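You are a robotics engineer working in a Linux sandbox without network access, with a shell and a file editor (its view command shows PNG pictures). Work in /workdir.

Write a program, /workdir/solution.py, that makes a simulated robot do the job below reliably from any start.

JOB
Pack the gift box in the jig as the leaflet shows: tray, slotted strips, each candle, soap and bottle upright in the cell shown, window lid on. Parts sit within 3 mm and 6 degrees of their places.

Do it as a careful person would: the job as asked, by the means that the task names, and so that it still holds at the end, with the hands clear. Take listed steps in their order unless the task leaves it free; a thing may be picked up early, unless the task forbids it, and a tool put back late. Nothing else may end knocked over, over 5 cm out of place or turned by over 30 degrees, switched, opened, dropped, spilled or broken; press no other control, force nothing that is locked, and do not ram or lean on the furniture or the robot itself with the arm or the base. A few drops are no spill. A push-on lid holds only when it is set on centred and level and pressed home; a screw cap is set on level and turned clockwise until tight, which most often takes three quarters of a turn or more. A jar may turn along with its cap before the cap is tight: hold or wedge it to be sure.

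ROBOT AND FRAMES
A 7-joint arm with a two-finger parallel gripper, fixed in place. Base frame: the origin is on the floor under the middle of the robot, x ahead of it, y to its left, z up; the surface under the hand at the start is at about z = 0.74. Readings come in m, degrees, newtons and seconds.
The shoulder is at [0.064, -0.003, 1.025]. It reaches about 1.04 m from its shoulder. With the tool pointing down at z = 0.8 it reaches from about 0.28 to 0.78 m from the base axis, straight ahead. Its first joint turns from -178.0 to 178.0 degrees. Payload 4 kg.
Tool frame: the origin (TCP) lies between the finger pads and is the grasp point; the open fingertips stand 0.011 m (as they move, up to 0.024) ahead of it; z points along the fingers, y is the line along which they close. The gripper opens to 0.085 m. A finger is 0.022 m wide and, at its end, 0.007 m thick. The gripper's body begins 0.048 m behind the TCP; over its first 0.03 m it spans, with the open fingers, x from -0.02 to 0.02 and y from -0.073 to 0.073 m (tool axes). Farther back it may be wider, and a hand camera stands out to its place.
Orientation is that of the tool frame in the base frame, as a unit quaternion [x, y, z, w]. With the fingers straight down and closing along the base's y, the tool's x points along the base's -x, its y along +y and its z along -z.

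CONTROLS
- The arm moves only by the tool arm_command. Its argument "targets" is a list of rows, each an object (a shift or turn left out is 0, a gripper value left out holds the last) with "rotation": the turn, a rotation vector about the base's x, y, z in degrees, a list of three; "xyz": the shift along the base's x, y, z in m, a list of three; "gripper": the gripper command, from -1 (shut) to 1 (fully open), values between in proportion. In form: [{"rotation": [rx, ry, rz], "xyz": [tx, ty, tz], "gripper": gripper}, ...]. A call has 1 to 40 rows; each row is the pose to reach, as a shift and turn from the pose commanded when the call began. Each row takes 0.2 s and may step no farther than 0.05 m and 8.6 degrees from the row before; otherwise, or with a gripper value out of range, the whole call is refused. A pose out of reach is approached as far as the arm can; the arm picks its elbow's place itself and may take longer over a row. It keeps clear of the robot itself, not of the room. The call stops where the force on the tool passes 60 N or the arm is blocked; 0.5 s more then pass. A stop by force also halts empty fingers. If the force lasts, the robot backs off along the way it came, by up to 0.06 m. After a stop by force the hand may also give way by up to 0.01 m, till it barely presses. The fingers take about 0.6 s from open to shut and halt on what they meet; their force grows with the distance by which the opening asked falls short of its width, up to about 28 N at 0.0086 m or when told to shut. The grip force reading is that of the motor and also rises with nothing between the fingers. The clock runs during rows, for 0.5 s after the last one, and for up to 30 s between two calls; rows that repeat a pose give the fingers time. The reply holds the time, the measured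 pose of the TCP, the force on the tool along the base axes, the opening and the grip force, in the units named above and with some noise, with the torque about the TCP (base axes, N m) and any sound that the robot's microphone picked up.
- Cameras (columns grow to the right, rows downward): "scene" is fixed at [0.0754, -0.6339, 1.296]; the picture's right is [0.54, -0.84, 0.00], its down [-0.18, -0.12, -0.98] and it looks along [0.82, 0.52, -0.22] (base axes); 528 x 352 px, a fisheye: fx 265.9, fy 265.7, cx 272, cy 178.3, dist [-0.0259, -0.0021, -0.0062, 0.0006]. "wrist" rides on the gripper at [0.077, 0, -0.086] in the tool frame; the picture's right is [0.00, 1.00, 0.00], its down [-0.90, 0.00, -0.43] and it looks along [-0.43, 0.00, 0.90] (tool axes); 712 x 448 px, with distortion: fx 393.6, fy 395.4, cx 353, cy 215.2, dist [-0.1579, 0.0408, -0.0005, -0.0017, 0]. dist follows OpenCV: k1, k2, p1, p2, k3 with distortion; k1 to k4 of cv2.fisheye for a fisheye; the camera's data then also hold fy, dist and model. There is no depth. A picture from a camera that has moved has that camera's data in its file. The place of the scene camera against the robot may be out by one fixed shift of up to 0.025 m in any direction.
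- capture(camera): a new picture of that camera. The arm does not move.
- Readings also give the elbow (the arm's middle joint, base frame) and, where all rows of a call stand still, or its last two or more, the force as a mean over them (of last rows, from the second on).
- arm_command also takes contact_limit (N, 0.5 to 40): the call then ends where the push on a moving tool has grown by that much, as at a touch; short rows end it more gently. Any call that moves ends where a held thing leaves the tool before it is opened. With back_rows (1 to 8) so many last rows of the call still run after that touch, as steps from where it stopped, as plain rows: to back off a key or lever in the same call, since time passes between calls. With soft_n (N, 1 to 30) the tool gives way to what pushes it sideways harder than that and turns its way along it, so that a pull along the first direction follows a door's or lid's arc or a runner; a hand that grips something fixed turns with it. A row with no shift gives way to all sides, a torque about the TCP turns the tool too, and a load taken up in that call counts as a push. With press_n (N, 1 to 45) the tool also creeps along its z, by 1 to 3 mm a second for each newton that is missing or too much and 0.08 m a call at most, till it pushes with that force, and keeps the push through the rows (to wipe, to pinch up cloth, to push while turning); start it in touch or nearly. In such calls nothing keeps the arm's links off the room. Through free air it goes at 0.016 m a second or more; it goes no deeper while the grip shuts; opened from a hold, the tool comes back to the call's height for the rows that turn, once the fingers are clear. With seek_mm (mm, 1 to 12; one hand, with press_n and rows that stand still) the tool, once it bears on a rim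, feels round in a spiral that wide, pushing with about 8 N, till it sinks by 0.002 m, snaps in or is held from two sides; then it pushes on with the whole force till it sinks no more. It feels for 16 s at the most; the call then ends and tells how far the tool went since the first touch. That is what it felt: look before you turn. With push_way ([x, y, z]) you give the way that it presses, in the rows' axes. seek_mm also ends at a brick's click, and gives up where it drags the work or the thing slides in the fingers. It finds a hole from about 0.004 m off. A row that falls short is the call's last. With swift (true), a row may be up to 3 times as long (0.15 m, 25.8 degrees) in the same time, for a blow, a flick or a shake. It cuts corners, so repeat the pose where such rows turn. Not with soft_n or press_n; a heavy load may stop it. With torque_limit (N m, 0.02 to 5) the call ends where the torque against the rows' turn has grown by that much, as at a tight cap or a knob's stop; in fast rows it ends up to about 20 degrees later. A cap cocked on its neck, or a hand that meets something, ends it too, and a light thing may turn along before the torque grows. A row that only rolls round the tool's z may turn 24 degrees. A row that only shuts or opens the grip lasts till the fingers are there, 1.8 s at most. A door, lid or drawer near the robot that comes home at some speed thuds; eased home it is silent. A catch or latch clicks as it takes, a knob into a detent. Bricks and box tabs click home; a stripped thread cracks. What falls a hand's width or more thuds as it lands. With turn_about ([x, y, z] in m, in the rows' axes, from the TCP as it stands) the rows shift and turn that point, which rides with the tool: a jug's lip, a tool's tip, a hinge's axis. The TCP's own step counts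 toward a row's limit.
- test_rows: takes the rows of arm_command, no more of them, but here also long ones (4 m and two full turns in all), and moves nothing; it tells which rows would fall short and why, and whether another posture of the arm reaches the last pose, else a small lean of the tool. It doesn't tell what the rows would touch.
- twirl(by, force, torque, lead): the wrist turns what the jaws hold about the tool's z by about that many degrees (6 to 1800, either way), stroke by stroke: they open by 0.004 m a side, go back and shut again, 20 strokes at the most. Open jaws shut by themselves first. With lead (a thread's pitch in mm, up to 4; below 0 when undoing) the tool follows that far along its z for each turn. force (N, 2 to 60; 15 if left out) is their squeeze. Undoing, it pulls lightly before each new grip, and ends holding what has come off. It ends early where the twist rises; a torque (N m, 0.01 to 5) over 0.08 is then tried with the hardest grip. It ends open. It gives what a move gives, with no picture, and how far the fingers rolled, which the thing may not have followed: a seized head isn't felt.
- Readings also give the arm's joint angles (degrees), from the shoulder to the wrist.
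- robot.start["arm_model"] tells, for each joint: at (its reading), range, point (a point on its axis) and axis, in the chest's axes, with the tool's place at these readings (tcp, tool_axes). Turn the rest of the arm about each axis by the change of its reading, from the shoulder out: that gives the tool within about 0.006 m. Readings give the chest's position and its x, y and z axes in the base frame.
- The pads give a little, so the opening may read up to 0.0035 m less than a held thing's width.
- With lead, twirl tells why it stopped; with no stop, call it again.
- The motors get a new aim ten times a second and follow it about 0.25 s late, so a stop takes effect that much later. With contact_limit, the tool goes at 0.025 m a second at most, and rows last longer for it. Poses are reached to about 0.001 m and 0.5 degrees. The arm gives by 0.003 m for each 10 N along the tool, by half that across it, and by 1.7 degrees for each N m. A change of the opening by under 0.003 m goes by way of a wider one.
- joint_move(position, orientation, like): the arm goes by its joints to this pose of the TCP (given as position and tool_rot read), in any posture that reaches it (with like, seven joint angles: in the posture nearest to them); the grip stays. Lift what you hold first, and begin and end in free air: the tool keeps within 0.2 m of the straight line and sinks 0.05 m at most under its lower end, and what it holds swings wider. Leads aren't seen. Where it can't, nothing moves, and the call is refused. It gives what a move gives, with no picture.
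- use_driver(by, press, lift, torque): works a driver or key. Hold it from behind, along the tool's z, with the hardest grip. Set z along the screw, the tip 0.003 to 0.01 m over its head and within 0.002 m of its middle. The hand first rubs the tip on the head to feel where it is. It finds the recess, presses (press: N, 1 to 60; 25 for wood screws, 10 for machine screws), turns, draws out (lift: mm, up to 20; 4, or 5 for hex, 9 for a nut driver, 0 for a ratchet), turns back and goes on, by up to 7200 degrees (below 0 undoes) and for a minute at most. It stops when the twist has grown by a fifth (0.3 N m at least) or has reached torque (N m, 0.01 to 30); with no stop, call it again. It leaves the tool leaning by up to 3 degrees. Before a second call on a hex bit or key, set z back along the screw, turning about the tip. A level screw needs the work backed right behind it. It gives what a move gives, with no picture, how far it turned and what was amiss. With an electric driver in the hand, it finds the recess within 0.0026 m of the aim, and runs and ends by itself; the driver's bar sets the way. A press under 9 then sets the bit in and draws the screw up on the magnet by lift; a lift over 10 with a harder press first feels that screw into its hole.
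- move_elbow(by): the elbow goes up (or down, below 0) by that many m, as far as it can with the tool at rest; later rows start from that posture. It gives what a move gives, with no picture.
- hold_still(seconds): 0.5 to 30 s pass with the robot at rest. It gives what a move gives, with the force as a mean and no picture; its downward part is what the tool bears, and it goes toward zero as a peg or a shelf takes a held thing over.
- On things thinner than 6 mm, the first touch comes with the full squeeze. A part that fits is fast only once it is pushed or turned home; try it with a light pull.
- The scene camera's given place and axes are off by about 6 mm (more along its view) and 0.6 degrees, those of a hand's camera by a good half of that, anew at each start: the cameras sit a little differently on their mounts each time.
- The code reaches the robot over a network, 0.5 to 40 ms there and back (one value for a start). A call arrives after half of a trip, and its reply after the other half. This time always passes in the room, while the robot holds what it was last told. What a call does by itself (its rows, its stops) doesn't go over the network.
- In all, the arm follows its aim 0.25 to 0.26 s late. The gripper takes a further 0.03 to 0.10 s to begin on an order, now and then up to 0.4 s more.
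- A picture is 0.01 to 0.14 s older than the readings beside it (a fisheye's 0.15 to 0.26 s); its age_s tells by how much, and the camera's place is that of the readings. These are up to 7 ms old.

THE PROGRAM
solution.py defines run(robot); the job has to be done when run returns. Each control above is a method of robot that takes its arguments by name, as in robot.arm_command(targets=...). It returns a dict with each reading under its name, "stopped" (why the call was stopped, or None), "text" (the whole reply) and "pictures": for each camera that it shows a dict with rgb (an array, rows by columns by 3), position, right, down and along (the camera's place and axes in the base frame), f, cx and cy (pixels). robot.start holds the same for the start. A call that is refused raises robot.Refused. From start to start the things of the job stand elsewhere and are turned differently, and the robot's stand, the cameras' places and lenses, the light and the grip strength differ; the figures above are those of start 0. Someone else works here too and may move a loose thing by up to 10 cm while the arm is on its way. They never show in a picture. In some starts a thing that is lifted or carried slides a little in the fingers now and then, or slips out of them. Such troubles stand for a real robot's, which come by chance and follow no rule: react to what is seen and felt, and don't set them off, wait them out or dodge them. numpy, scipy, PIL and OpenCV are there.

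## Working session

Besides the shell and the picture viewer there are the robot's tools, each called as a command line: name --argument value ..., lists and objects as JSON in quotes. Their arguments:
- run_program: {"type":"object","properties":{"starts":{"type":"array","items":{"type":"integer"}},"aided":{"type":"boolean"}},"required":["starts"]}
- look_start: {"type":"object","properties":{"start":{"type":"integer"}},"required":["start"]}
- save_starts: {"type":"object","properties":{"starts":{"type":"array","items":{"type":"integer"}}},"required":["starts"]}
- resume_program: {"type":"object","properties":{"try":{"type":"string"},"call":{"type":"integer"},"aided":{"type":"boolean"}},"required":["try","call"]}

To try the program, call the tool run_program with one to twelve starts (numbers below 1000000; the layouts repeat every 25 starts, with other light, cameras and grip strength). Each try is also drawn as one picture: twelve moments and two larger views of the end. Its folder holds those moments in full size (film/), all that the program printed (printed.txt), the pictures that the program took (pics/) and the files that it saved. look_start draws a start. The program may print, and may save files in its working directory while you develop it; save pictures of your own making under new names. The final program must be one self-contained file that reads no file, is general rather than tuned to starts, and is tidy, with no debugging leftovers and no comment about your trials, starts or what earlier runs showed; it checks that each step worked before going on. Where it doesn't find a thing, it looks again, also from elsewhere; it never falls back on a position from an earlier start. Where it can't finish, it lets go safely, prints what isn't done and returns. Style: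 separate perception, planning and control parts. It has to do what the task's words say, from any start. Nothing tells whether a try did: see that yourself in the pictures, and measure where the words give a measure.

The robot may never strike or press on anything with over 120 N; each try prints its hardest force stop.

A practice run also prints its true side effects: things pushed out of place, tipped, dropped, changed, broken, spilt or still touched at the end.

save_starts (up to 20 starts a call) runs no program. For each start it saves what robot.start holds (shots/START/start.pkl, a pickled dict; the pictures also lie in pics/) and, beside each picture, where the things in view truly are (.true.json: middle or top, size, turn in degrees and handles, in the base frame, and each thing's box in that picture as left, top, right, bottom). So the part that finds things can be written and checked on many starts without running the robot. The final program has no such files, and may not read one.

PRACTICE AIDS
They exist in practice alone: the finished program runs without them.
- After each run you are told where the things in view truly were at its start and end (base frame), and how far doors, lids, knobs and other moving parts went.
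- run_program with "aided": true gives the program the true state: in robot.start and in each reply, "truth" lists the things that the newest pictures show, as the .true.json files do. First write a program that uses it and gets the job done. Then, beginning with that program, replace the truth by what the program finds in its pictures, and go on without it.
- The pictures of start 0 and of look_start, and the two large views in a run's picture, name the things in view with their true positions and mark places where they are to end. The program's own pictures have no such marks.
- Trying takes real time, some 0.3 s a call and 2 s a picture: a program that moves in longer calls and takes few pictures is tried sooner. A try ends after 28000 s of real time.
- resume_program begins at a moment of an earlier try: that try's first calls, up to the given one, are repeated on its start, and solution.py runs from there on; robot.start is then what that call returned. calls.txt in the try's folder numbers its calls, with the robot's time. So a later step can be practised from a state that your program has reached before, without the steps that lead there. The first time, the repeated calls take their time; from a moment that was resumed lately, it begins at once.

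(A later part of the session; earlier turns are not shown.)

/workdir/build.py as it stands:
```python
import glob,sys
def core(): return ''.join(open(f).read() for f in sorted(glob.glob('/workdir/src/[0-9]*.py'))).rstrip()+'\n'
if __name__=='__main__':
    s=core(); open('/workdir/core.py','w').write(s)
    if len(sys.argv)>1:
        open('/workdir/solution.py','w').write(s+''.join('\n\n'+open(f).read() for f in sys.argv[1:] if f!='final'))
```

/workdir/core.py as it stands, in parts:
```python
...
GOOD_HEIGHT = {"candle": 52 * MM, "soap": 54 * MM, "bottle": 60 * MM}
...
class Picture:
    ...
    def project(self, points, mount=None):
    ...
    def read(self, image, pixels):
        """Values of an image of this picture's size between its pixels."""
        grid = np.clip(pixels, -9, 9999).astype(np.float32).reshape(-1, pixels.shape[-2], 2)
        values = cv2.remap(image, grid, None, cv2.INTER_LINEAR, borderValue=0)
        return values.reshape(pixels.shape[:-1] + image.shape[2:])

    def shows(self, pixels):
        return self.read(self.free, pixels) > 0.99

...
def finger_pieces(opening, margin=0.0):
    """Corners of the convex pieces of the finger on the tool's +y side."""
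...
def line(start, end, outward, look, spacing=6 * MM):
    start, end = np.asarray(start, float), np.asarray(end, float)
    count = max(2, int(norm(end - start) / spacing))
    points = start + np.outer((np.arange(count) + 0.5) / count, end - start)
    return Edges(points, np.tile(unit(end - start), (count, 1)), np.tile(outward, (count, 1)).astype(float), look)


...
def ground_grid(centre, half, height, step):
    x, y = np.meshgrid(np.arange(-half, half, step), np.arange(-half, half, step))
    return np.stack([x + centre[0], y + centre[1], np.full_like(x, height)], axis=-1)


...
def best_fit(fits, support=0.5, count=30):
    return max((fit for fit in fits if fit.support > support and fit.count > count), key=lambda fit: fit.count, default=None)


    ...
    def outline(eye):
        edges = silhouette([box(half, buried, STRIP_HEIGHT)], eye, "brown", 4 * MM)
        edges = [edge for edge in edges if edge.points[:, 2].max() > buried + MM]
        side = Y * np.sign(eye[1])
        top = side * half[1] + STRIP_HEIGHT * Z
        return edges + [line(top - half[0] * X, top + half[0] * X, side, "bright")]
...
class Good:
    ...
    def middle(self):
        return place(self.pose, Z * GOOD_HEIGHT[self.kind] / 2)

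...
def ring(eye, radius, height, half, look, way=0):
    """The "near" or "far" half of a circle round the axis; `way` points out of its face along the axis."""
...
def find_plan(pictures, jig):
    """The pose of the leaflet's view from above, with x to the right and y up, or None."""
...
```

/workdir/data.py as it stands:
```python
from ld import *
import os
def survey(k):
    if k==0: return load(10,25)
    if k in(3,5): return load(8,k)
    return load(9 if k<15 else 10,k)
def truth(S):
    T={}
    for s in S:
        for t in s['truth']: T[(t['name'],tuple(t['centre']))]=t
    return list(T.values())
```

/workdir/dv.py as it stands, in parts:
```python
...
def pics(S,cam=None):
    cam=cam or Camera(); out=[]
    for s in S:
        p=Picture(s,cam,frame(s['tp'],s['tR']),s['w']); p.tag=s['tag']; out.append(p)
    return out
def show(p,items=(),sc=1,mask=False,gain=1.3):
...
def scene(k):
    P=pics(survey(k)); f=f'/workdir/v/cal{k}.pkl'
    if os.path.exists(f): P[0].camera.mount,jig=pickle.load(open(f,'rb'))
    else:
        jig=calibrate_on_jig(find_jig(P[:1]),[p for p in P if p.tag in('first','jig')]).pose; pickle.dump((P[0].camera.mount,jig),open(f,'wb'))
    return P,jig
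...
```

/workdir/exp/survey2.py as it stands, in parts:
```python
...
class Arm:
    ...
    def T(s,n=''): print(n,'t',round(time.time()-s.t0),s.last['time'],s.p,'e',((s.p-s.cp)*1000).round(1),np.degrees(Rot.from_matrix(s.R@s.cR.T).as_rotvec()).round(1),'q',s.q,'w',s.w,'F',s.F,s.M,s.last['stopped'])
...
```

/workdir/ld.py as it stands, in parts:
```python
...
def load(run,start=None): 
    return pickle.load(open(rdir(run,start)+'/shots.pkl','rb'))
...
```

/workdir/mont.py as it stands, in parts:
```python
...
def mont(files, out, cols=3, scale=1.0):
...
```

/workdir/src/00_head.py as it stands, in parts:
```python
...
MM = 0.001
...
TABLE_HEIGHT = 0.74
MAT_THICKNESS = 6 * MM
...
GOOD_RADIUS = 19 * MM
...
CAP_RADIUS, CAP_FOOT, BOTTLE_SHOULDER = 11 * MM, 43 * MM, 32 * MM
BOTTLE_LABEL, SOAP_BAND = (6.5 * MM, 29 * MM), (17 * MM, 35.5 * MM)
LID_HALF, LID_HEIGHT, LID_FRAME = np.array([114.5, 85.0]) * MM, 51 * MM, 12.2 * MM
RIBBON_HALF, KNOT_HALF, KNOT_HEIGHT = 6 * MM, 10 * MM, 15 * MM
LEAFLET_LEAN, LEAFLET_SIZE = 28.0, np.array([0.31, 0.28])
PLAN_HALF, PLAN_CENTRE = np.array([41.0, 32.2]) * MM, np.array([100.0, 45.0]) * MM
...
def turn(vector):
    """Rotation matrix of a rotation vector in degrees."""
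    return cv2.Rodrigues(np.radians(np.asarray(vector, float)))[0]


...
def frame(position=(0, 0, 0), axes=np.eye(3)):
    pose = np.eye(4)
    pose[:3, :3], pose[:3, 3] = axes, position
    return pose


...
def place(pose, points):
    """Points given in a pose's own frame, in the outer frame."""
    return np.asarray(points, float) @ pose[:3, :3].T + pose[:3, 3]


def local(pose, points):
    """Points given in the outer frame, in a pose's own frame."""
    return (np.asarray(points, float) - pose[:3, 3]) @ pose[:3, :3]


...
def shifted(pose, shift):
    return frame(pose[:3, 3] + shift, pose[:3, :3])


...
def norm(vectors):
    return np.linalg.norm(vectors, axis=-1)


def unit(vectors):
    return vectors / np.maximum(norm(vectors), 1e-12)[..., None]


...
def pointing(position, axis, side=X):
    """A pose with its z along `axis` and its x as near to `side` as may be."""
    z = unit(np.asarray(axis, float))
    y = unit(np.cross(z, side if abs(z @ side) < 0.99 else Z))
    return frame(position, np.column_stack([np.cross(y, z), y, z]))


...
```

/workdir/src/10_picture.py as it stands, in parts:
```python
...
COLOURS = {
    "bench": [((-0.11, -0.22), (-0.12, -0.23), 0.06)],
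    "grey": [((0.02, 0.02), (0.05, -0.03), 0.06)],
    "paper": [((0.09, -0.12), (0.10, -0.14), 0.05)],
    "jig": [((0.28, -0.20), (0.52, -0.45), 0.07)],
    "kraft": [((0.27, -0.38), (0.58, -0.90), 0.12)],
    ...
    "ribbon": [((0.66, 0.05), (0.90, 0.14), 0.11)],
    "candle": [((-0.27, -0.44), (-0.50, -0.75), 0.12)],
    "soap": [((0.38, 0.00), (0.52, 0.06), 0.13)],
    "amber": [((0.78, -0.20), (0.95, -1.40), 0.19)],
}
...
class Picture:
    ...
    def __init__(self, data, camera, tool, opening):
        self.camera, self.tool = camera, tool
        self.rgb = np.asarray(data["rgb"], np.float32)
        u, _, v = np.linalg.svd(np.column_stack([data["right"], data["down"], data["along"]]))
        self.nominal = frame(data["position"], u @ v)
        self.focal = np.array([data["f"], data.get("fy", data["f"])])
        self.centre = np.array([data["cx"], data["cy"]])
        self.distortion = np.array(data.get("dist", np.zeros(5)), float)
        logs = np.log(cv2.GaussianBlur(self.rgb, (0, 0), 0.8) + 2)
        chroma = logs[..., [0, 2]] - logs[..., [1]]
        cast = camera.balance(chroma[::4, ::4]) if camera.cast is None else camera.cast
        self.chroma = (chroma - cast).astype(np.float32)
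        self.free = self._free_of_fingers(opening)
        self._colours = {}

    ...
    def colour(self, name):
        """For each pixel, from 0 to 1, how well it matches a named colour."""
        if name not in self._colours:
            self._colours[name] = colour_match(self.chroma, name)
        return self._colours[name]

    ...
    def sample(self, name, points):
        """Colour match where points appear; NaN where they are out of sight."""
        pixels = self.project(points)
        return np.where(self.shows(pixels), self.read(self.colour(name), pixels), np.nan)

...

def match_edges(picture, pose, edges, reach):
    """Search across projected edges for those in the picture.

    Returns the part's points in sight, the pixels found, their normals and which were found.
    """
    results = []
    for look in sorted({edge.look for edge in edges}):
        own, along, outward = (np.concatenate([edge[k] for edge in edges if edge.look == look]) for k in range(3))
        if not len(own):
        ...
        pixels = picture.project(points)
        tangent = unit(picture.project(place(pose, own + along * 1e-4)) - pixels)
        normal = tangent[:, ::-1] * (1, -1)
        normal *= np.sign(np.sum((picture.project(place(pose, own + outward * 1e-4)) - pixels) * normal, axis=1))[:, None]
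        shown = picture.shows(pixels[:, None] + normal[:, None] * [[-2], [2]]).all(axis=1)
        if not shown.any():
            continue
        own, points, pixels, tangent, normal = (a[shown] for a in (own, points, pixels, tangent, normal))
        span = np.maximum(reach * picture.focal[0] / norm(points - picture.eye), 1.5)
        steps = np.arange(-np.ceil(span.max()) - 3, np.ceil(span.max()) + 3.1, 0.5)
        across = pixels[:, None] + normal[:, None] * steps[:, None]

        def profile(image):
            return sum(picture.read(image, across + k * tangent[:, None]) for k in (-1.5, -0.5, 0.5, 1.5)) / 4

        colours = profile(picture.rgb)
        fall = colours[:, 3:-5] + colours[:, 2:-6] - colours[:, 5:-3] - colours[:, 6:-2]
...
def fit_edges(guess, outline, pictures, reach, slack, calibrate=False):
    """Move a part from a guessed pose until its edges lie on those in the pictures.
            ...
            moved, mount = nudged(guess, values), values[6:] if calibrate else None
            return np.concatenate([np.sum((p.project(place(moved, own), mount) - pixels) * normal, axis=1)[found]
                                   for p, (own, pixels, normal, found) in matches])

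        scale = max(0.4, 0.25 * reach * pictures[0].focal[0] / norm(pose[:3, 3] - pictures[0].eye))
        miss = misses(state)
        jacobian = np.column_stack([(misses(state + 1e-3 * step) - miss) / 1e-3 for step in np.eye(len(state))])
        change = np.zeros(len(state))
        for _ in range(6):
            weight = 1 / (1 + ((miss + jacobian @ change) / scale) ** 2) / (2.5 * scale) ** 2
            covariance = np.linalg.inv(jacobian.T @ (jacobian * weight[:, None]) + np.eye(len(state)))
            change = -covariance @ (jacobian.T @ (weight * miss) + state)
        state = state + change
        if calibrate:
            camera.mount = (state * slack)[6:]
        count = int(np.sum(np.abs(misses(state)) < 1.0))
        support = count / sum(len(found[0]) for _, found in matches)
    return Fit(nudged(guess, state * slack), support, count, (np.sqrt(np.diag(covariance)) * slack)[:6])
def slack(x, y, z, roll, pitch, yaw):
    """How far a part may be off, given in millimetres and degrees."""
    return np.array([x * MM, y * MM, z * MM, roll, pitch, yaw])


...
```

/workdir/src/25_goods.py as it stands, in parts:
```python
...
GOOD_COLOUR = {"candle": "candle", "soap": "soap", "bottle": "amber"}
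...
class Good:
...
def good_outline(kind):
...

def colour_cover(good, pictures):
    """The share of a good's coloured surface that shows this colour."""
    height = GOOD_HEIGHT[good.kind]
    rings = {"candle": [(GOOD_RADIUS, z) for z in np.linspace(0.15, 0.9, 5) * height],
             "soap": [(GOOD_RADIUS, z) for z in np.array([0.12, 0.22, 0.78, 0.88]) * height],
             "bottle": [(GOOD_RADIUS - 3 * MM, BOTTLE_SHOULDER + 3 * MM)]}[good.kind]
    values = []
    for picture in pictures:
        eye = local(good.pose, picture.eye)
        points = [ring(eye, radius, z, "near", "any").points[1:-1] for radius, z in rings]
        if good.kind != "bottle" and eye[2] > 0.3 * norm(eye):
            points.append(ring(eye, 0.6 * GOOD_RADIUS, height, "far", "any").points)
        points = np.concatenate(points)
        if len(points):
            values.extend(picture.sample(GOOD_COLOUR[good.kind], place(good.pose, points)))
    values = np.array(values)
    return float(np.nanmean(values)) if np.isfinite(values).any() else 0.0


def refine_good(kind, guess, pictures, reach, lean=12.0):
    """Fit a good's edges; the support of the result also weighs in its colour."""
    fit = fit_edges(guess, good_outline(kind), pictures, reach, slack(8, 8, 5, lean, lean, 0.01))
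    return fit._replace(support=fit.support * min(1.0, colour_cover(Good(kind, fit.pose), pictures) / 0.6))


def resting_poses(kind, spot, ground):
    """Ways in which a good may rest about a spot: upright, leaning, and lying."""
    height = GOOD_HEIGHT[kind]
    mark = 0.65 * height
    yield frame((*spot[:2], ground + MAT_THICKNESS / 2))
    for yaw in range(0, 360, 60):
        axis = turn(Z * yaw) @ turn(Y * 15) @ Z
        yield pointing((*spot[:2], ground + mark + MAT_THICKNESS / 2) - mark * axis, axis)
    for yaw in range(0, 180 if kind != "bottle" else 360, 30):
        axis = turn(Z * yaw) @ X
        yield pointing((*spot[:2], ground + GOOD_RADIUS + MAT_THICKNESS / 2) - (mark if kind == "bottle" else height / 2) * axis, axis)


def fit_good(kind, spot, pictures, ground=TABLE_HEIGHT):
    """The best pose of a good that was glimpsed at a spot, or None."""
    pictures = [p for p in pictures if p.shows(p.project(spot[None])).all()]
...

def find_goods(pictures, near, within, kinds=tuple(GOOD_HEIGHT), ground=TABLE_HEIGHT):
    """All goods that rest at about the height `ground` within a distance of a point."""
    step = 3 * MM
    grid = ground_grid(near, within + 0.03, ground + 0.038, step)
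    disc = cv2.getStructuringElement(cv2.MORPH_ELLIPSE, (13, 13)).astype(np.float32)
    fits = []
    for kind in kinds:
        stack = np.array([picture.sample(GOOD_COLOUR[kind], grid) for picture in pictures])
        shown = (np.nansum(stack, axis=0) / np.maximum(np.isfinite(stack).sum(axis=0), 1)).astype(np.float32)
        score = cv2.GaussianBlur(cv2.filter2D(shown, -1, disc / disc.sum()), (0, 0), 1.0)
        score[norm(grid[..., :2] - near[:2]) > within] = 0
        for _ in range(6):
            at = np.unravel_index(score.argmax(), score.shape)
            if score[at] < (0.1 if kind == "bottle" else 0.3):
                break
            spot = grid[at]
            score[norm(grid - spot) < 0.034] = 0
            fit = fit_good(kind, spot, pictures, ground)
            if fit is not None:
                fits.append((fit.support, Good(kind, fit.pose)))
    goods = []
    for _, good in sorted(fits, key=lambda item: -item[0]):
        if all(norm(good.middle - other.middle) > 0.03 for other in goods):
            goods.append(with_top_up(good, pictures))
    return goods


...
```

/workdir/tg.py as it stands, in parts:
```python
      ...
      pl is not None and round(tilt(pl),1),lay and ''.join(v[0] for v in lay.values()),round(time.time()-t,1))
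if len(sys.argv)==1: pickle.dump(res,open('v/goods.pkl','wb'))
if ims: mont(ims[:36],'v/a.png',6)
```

View /workdir/v/a.png

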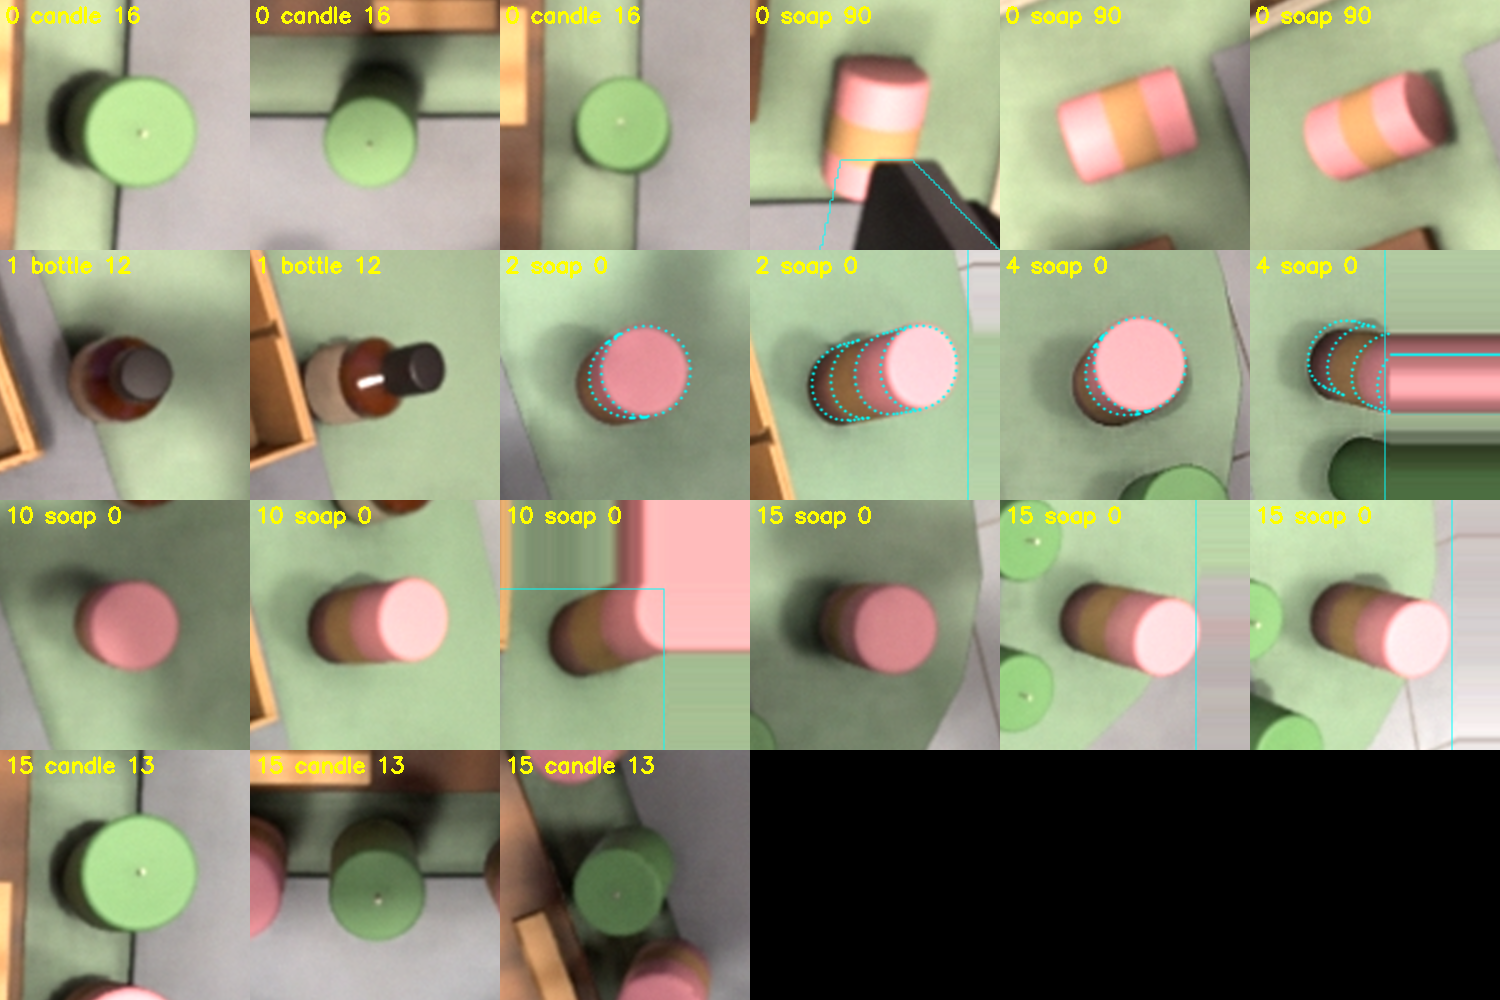

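```bash
cd /workdir && cat > t.py <<'E'
from dv import *
R=pickle.load(open('v/goods.pkl','rb'))
out={n:[] for n in('amber','candle','soap','cside','sside')}
for k in range(0,25,2):
    P,j=scene(k)
    for g in R[k]:
        for p in P:
            if not p.shows(p.project(g.middle[None])).all(): continue
            eye=local(g.pose,p.eye)
            def add(n,pts):
                if len(pts):
                    px=p.project(place(g.pose,pts)); ok=p.shows(px); out[n].append(np.c_[p.read(p.chroma,px),p.read(p.rgb,px)[:,1]][ok])
            if g.kind=='bottle': add('amber',ring(eye,0.015,0.037,'near','').points)
            else:
                add(g.kind,ring(eye,0.012,GOOD_HEIGHT[g.kind],'far','').points)
                if norm(eye[:2])>0.35*norm(eye):
                    for z in(0.008,0.045): add(g.kind[0]+'side',ring(eye,0.019,z,'near','').points[3:-3])
ims=[]
for n,v in out.items():
    v=np.concatenate(v); print(n,np.percentile(v,[2,10,50,90,98],axis=0).T.round(2).tolist())
    im=np.zeros((500,500,3),np.uint8)
    for x in np.arange(-0.6,1.4,0.2): cv2.line(im,(int((x+0.7)*220),0),(int((x+0.7)*220),500),(50,50,50)); cv2.putText(im,f'{x:.1f}',(int((x+0.7)*220),490),0,0.35,(255,255,255))
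    for x in np.arange(-1.6,0.5,0.2): cv2.line(im,(0,int((0.5-x)*220)),(500,int((0.5-x)*220)),(50,50,50)); cv2.putText(im,f'{x:.1f}',(0,int((0.5-x)*220)),0,0.35,(255,255,255))
    for a,b,l in v[::2]: cv2.circle(im,(int((a+0.7)*220),int((0.5-b)*220)),0,(255,int(min(255,l*3)),100))
    ims.append(lab(im,n))
mont(ims,'v/a.png',3)
E
python3 t.py
```

```text
amber [[0.53, 0.66, 0.76, 0.84, 0.91], [-1.22, -0.99, -0.48, -0.08, 0.28], [10.31, 16.94, 26.78, 33.31, 38.57]]
candle [[-0.33, -0.31, -0.27, -0.23, -0.2], [-0.52, -0.49, -0.44, -0.4, -0.36], [62.51, 78.21, 119.47, 133.12, 142.61]]
soap [[0.4, 0.4, 0.42, 0.46, 0.5], [-0.0, 0.0, 0.01, 0.03, 0.06], [66.86, 87.05, 127.35, 142.31, 150.0]]
cside [[-0.37, -0.34, -0.22, -0.07, -0.02], [-0.57, -0.53, -0.37, -0.15, -0.08], [21.62, 32.26, 52.54, 78.92, 99.45]]
sside [[-0.0, 0.1, 0.3, 0.51, 0.56], [-0.26, -0.22, -0.04, 0.05, 0.09], [19.01, 25.75, 50.72, 75.71, 93.05]]
```

View /workdir/v/a.png

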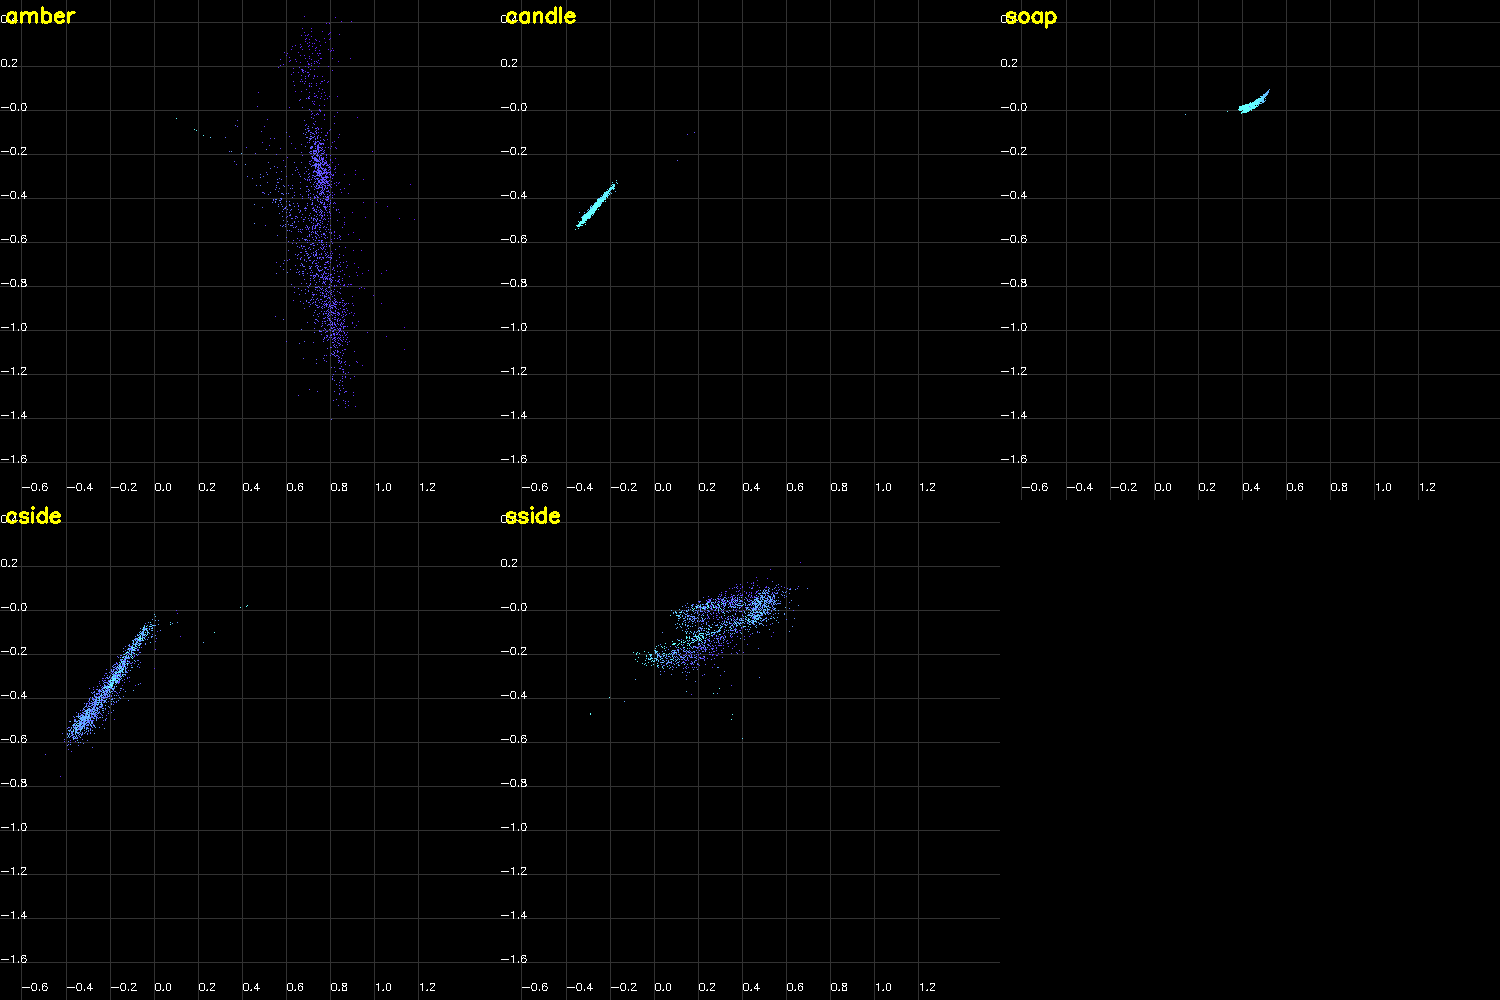

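```bash
cd /workdir && python3 - <<'E'
s=open('src/10_picture.py').read()
s=s.replace('"candle": [((-0.27, -0.44), (-0.50, -0.75), 0.12)]','"candle": [((-0.24, -0.40), (-0.50, -0.75), 0.12)]').replace('"amber": [((0.78, -0.20), (0.95, -1.40), 0.19)]','"amber": [((0.74, 0.35), (0.86, -1.40), 0.17)]')
a=s.index("def match_edges"); b=s.index("        span = np.maximum")
s=s[:a]+'''def project_edges(picture, pose, edges):
    """For each look, the edge points in the part's and the base frame, their pixels and outward normals."""
    for look in sorted({edge.look for edge in edges if len(edge.points)}):
        own, along, outward = (np.concatenate([edge[k] for edge in edges if edge.look == look]) for k in range(3))
        points = place(pose, np.array([own, own + along * 1e-4, own + outward * 1e-4]))
        pixels, ahead, beside = picture.project(points)
        normal = unit(ahead - pixels)[:, ::-1] * (1, -1)
        normal *= np.sign(np.sum((beside - pixels) * normal, axis=1))[:, None]
        yield look, own, points[0], pixels, normal


def scan_edges(poses, shifts, outline, pictures, width=2 * MM):
    """Try each pose at each shift; returns each at its best shift, the best first."""
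    ranked = []
    for pose in poses:
        score = np.zeros(len(shifts))
        for picture in pictures:
            for look, _, points, _, normal in project_edges(picture, pose, outline(local(pose, picture.eye))):
                centre = points.mean(axis=0)
                pixels = picture.project(points) + (picture.project(centre + shifts) - picture.project(centre))[:, None]
                step = normal * max(2.0, width * picture.focal[0] / norm(centre - picture.eye))
                image = picture.colour(look) if look in COLOURS else picture.logs
                fall = picture.read(image, pixels - step) - picture.read(image, pixels + step)
                if look not in COLOURS:
                    fall = np.clip((fall.mean(axis=-1) if look == "bright" else norm(fall) / np.sqrt(3)) / 0.35, -1, 1)
                score += np.sum((fall - 0.3) * picture.shows(pixels), axis=1)
        ranked.append((score.max(), shifted(pose, shifts[score.argmax()])))
    return [pose for _, pose in sorted(ranked, key=lambda item: -item[0])]


def lattice(half, step, heights=(0.0,)):
    ticks = np.arange(-round(half / step), round(half / step) + 1) * step
    return np.array(list(product(ticks, ticks, heights)))


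def match_edges(picture, pose, edges, reach):
    """Search across projected edges for those in the picture.

    Returns the part's points in sight, the pixels found, their normals and which were found.
    """
    results = []
    for look, own, points, pixels, normal in project_edges(picture, pose, edges):
        shown = picture.shows(pixels[:, None] + normal[:, None] * [[-2], [2]]).all(axis=1)
        if not shown.any():
            continue
        own, points, pixels, normal = (a[shown] for a in (own, points, pixels, normal))
        tangent = normal[:, ::-1] * (1, -1)
'''+s[b:]
s=s.replace("""        logs = np.log(cv2.GaussianBlur(self.rgb, (0, 0), 0.8) + 2)
        chroma = logs[..., [0, 2]] - logs[..., [1]]""","""        self.logs = np.log(cv2.GaussianBlur(self.rgb, (0, 0), 0.8) + 2)
        chroma = self.logs[..., [0, 2]] - self.logs[..., [1]]""")
open('src/10_picture.py','w').write(s)
s=open('src/25_goods.py').read()
a=s.index("def colour_cover"); b=s.index("def find_goods")
s=s[:a]+'''def colour_cover(good, pictures):
    """The share of a good's coloured surface that shows this colour."""
    height = GOOD_HEIGHT[good.kind]
    radial = np.array([turn(Z * angle) @ X for angle in range(0, 360, 15)])
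    if good.kind == "bottle":
        patches = [(radial * 0.015 + (BOTTLE_SHOULDER + 4 * MM) * Z, unit(radial + Z))]
    else:
        patches = [(radial * GOOD_RADIUS + share * height * Z, radial) for share in (0.15, 0.25, 0.75, 0.85)]
        patches += [(radial * 0.012 + end * height * Z, np.tile((2 * end - 1) * Z, (len(radial), 1))) for end in (0, 1)]
    points, normals = (np.concatenate(column) for column in zip(*patches))
    values = []
    for picture in pictures:
        facing = np.sum(unit(local(good.pose, picture.eye) - points) * normals, axis=1) > 0.5
        values.extend(picture.sample(GOOD_COLOUR[good.kind], place(good.pose, points))[facing])
    return float(np.nanmean(values)) if np.isfinite(values).any() else 0.0


def refine_good(kind, guess, pictures, reach=3 * MM):
    """Fit a good's edges; the support of the result also weighs in its colour."""
    fit = fit_edges(guess, good_outline(kind), pictures, reach, slack(5, 5, 4, 6, 6, 0.01))
    return fit._replace(support=fit.support * min(1.0, colour_cover(Good(kind, fit.pose), pictures) / 0.6))


def resting_poses(kind, spot, ground):
    """Ways in which a good may rest about a spot: upright, leaning, and lying."""
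    mark = 0.65 * GOOD_HEIGHT[kind]
    yield frame((*spot[:2], ground))
    for lean, count in ((9, 6), (17, 10)):
        for yaw in np.arange(count) * 360 / count:
            axis = turn(Z * yaw) @ turn(Y * lean) @ Z
            yield pointing((*spot[:2], ground + mark + 2 * MM) - mark * axis, axis)
    for yaw in range(0, 360 if kind == "bottle" else 180, 15):
        axis = turn(Z * yaw) @ X
        yield pointing((*spot[:2], ground + GOOD_RADIUS) - (mark if kind == "bottle" else GOOD_HEIGHT[kind] / 2) * axis, axis)


def fit_good(kind, spot, pictures, ground=TABLE_HEIGHT):
    """The best pose of a good that was glimpsed at a spot, or None."""
    pictures = [p for p in pictures if p.shows(p.project(spot[None])).all()]
    pictures = sorted(pictures, key=lambda p: norm(p.eye - spot))[:3]
    if not pictures:
        return None
    shifts = lattice(21 * MM, 3 * MM, (0, MAT_THICKNESS))
    guesses = scan_edges(resting_poses(kind, spot, ground), shifts, good_outline(kind), pictures)
    return best_fit([refine_good(kind, guess, pictures) for guess in guesses[:3]], count=25)


'''+s[b:]
s=s.replace("""(0.1 if kind == "bottle" else 0.3)""","""(0.08 if kind == "bottle" else 0.25)""").replace("for _ in range(6):\n            at","for _ in range(8):\n            at").replace("< 0.034] = 0","< 0.036] = 0")
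open('src/25_goods.py','w').write(s)
s=open('src/00_head.py').read()
s=s.replace("LEAFLET_SIZE = 28.0","LEAFLET_SIZE = 30.0").replace("(17 * MM, 35.5 * MM)","(17 * MM, 37 * MM)")
open('src/00_head.py','w').write(s)
E
python3 tg.py | sed 's/np.float64//g; s/array//g'
```

```text
0 [4, 4, 4] [1.7 1. ] [3.5 4.3] [('soap', 86)] 59.7 scbsbscbcbsc 5.5
1 [4, 4, 4] [1.  0.9] [2.1 1.9] [] 59.4 scbsbscbcbsc 5.0
2 [4, 4, 4] [1.7 0.9] [4.3 2.9] [] 59.5 scbsbscbcbsc 4.9
3 [4, 4, 4] [1.9 0.4] [7.5 0.8] [] 59.2 scbsbscbcbsc 5.4
4 [4, 4, 4] [1.9 1.5] [5.1 8.5] [] 59.5 scbsbscbcbsc 4.8
5 [4, 4, 4] [2.  0.8] [3.6 3.1] [] 59.5 scbsbscbcbsc 4.8
6 [4, 4, 4] [1.7 0.8] [2.1 2.3] [] 59.2 scbsbscbcbsc 4.7
7 [4, 4, 4] [1.2 0.7] [2.  1.6] [] 59.6 scbsbscbcbsc 4.7
8 [4, 4, 4] [1.4 0.5] [2.2 1.2] [] 59.7 scbsbscbcbsc 5.0
9 [4, 4, 4] [1.4 0.7] [1.9 1.9] [] 59.7 scbsbscbcbsc 5.3
10 [4, 4, 4] [2.  0.7] [2.8 2. ] [] 59.7 scbsbscbcbsc 4.3
11 [4, 4, 4] [1.2 0.5] [2.6 0.8] [] 59.9 scbsbscbcbsc 5.4
12 [4, 4, 4] [1.  0.4] [1.7 1. ] [] 59.5 scbsbscbcbsc 5.3
13 [4, 4, 4] [1.5 0.5] [2.8 1. ] [] 59.6 scbsbscbcbsc 5.0
14 [4, 4, 4] [2.  0.7] [3.7 1. ] [] 59.4 scbsbscbcbsc 5.0
15 [4, 4, 4] [1.1 0.8] [2.  2.1] [] 59.7 scbsbscbcbsc 4.8
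16 [4, 4, 4] [1.4 0.4] [2.6 0.9] [] 59.6 scbsbscbcbsc 5.4
17 [4, 4, 4] [1.9 0.5] [2.5 1.2] [] 60.0 scbsbscbcbsc 4.6
18 [4, 4, 4] [0.9 0.7] [1.7 1.8] [] 59.6 scbsbscbcbsc 5.2
19 [4, 4, 4] [1.6 0.6] [3.1 2.6] [] 59.4 scbsbscbcbsc 5.4
20 [4, 4, 4] [1.3 0.6] [2.8 1.5] [] 59.4 scbsbscbcbsc 4.6
21 [4, 4, 4] [1.5 0.6] [2.1 0.9] [] 59.4 scbsbscbcbsc 5.1
22 [4, 4, 4] [0.9 0.9] [2.  3.6] [] 59.4 scbsbscbcbsc 4.9
23 [4, 4, 4] [1.  0.5] [1.7 1.4] [] 59.4 scbsbscbcbsc 4.7
24 [4, 4, 4] [1.1 0.5] [2.5 0.8] [] 59.4 scbsbscbcbsc 4.9
```

```bash
cd /workdir && cat > t.py <<'E'
from dv import *
P,jig=scene(2); S=load(6,2); Q=pics([S[i] for i in (9,13,0)],P[0].camera); ims=[]
for p,i in zip(Q,(9,13,0)):
    im=show(p,sc=2,gain=2.5)
    for side,piece in product((-1,1),finger_pieces(S[i]['w'])):
        px=(p.project(place(p.tool,piece*(1,side,1)))+.5)*2-.5
        for a,b in ((0,1),(0,2),(1,3),(2,3),(4,5),(4,6),(5,7),(6,7),(0,4),(1,5),(2,6),(3,7)):
            if side>0: cv2.line(im,tuple(px[a].astype(int)),tuple(px[b].astype(int)),(0,255,255))
    ims.append(im[460:,400:1424])
    print(local(p.tool,p.nominal[:3,3]))
mont(ims,'v/a.png',1)
ims=[]
for k in (0,3):
    P,jig=scene(k); pl=find_plan([p for p in P if p.tag=='leaf'],jig); p=P[0] if k==0 else [p for p in P if p.tag=='leaf'][0]
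    print(local(jig,pl[:3,3]))
    G=ground_grid((-0.1,0.1),0.25,0,0.001)[::-1]; im=np.clip(sum(q.read(q.rgb,q.project(place(pl,G)))*q.shows(q.project(place(pl,G)))[...,None] for q in P[:5])/np.maximum(1,sum(q.shows(q.project(place(pl,G)))[...,None] for q in P[:5]))*1.2,0,255).astype(np.uint8)[...,::-1].copy()
    for v in range(0,500,50): cv2.line(im,(v,0),(v,500),(255,255,0)); cv2.line(im,(0,v),(500,v),(255,255,0))
    ims.append(im)
for k in (0,3,15,21):
    P,jig=scene(k); G=ground_grid((0,0),0.75,-0.0125,0.003)[::-1]; W=place(jig,G)
    st=np.array([np.where(q.shows(q.project(W))[...,None],q.read(q.rgb,q.project(W)),np.nan) for q in P]); import warnings; warnings.simplefilter('ignore')
    im=np.nan_to_num(np.nanmedian(st,0)*1.3).clip(0,255).astype(np.uint8)[...,::-1].copy()
    for v in np.arange(-7,8): x=int(250+v*100/3); cv2.line(im,(x,0),(x,8),(255,255,0)); cv2.line(im,(0,x),(8,x),(255,255,0)); cv2.putText(im,str(v),(x-5,20),0,0.35,(0,255,255)); cv2.putText(im,str(-v),(10,x+4),0,0.35,(0,255,255))
    ims.append(im)
mont(ims,'v/b.png',3)
E
python3 t.py
```

```text
[ 0.0767 -0.0004 -0.0855]
[ 0.0767 -0.0005 -0.0855]
[ 0.0763  0.0008 -0.0854]
[0.09   0.2378 0.045 ]
[0.08   0.257  0.0444]
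```

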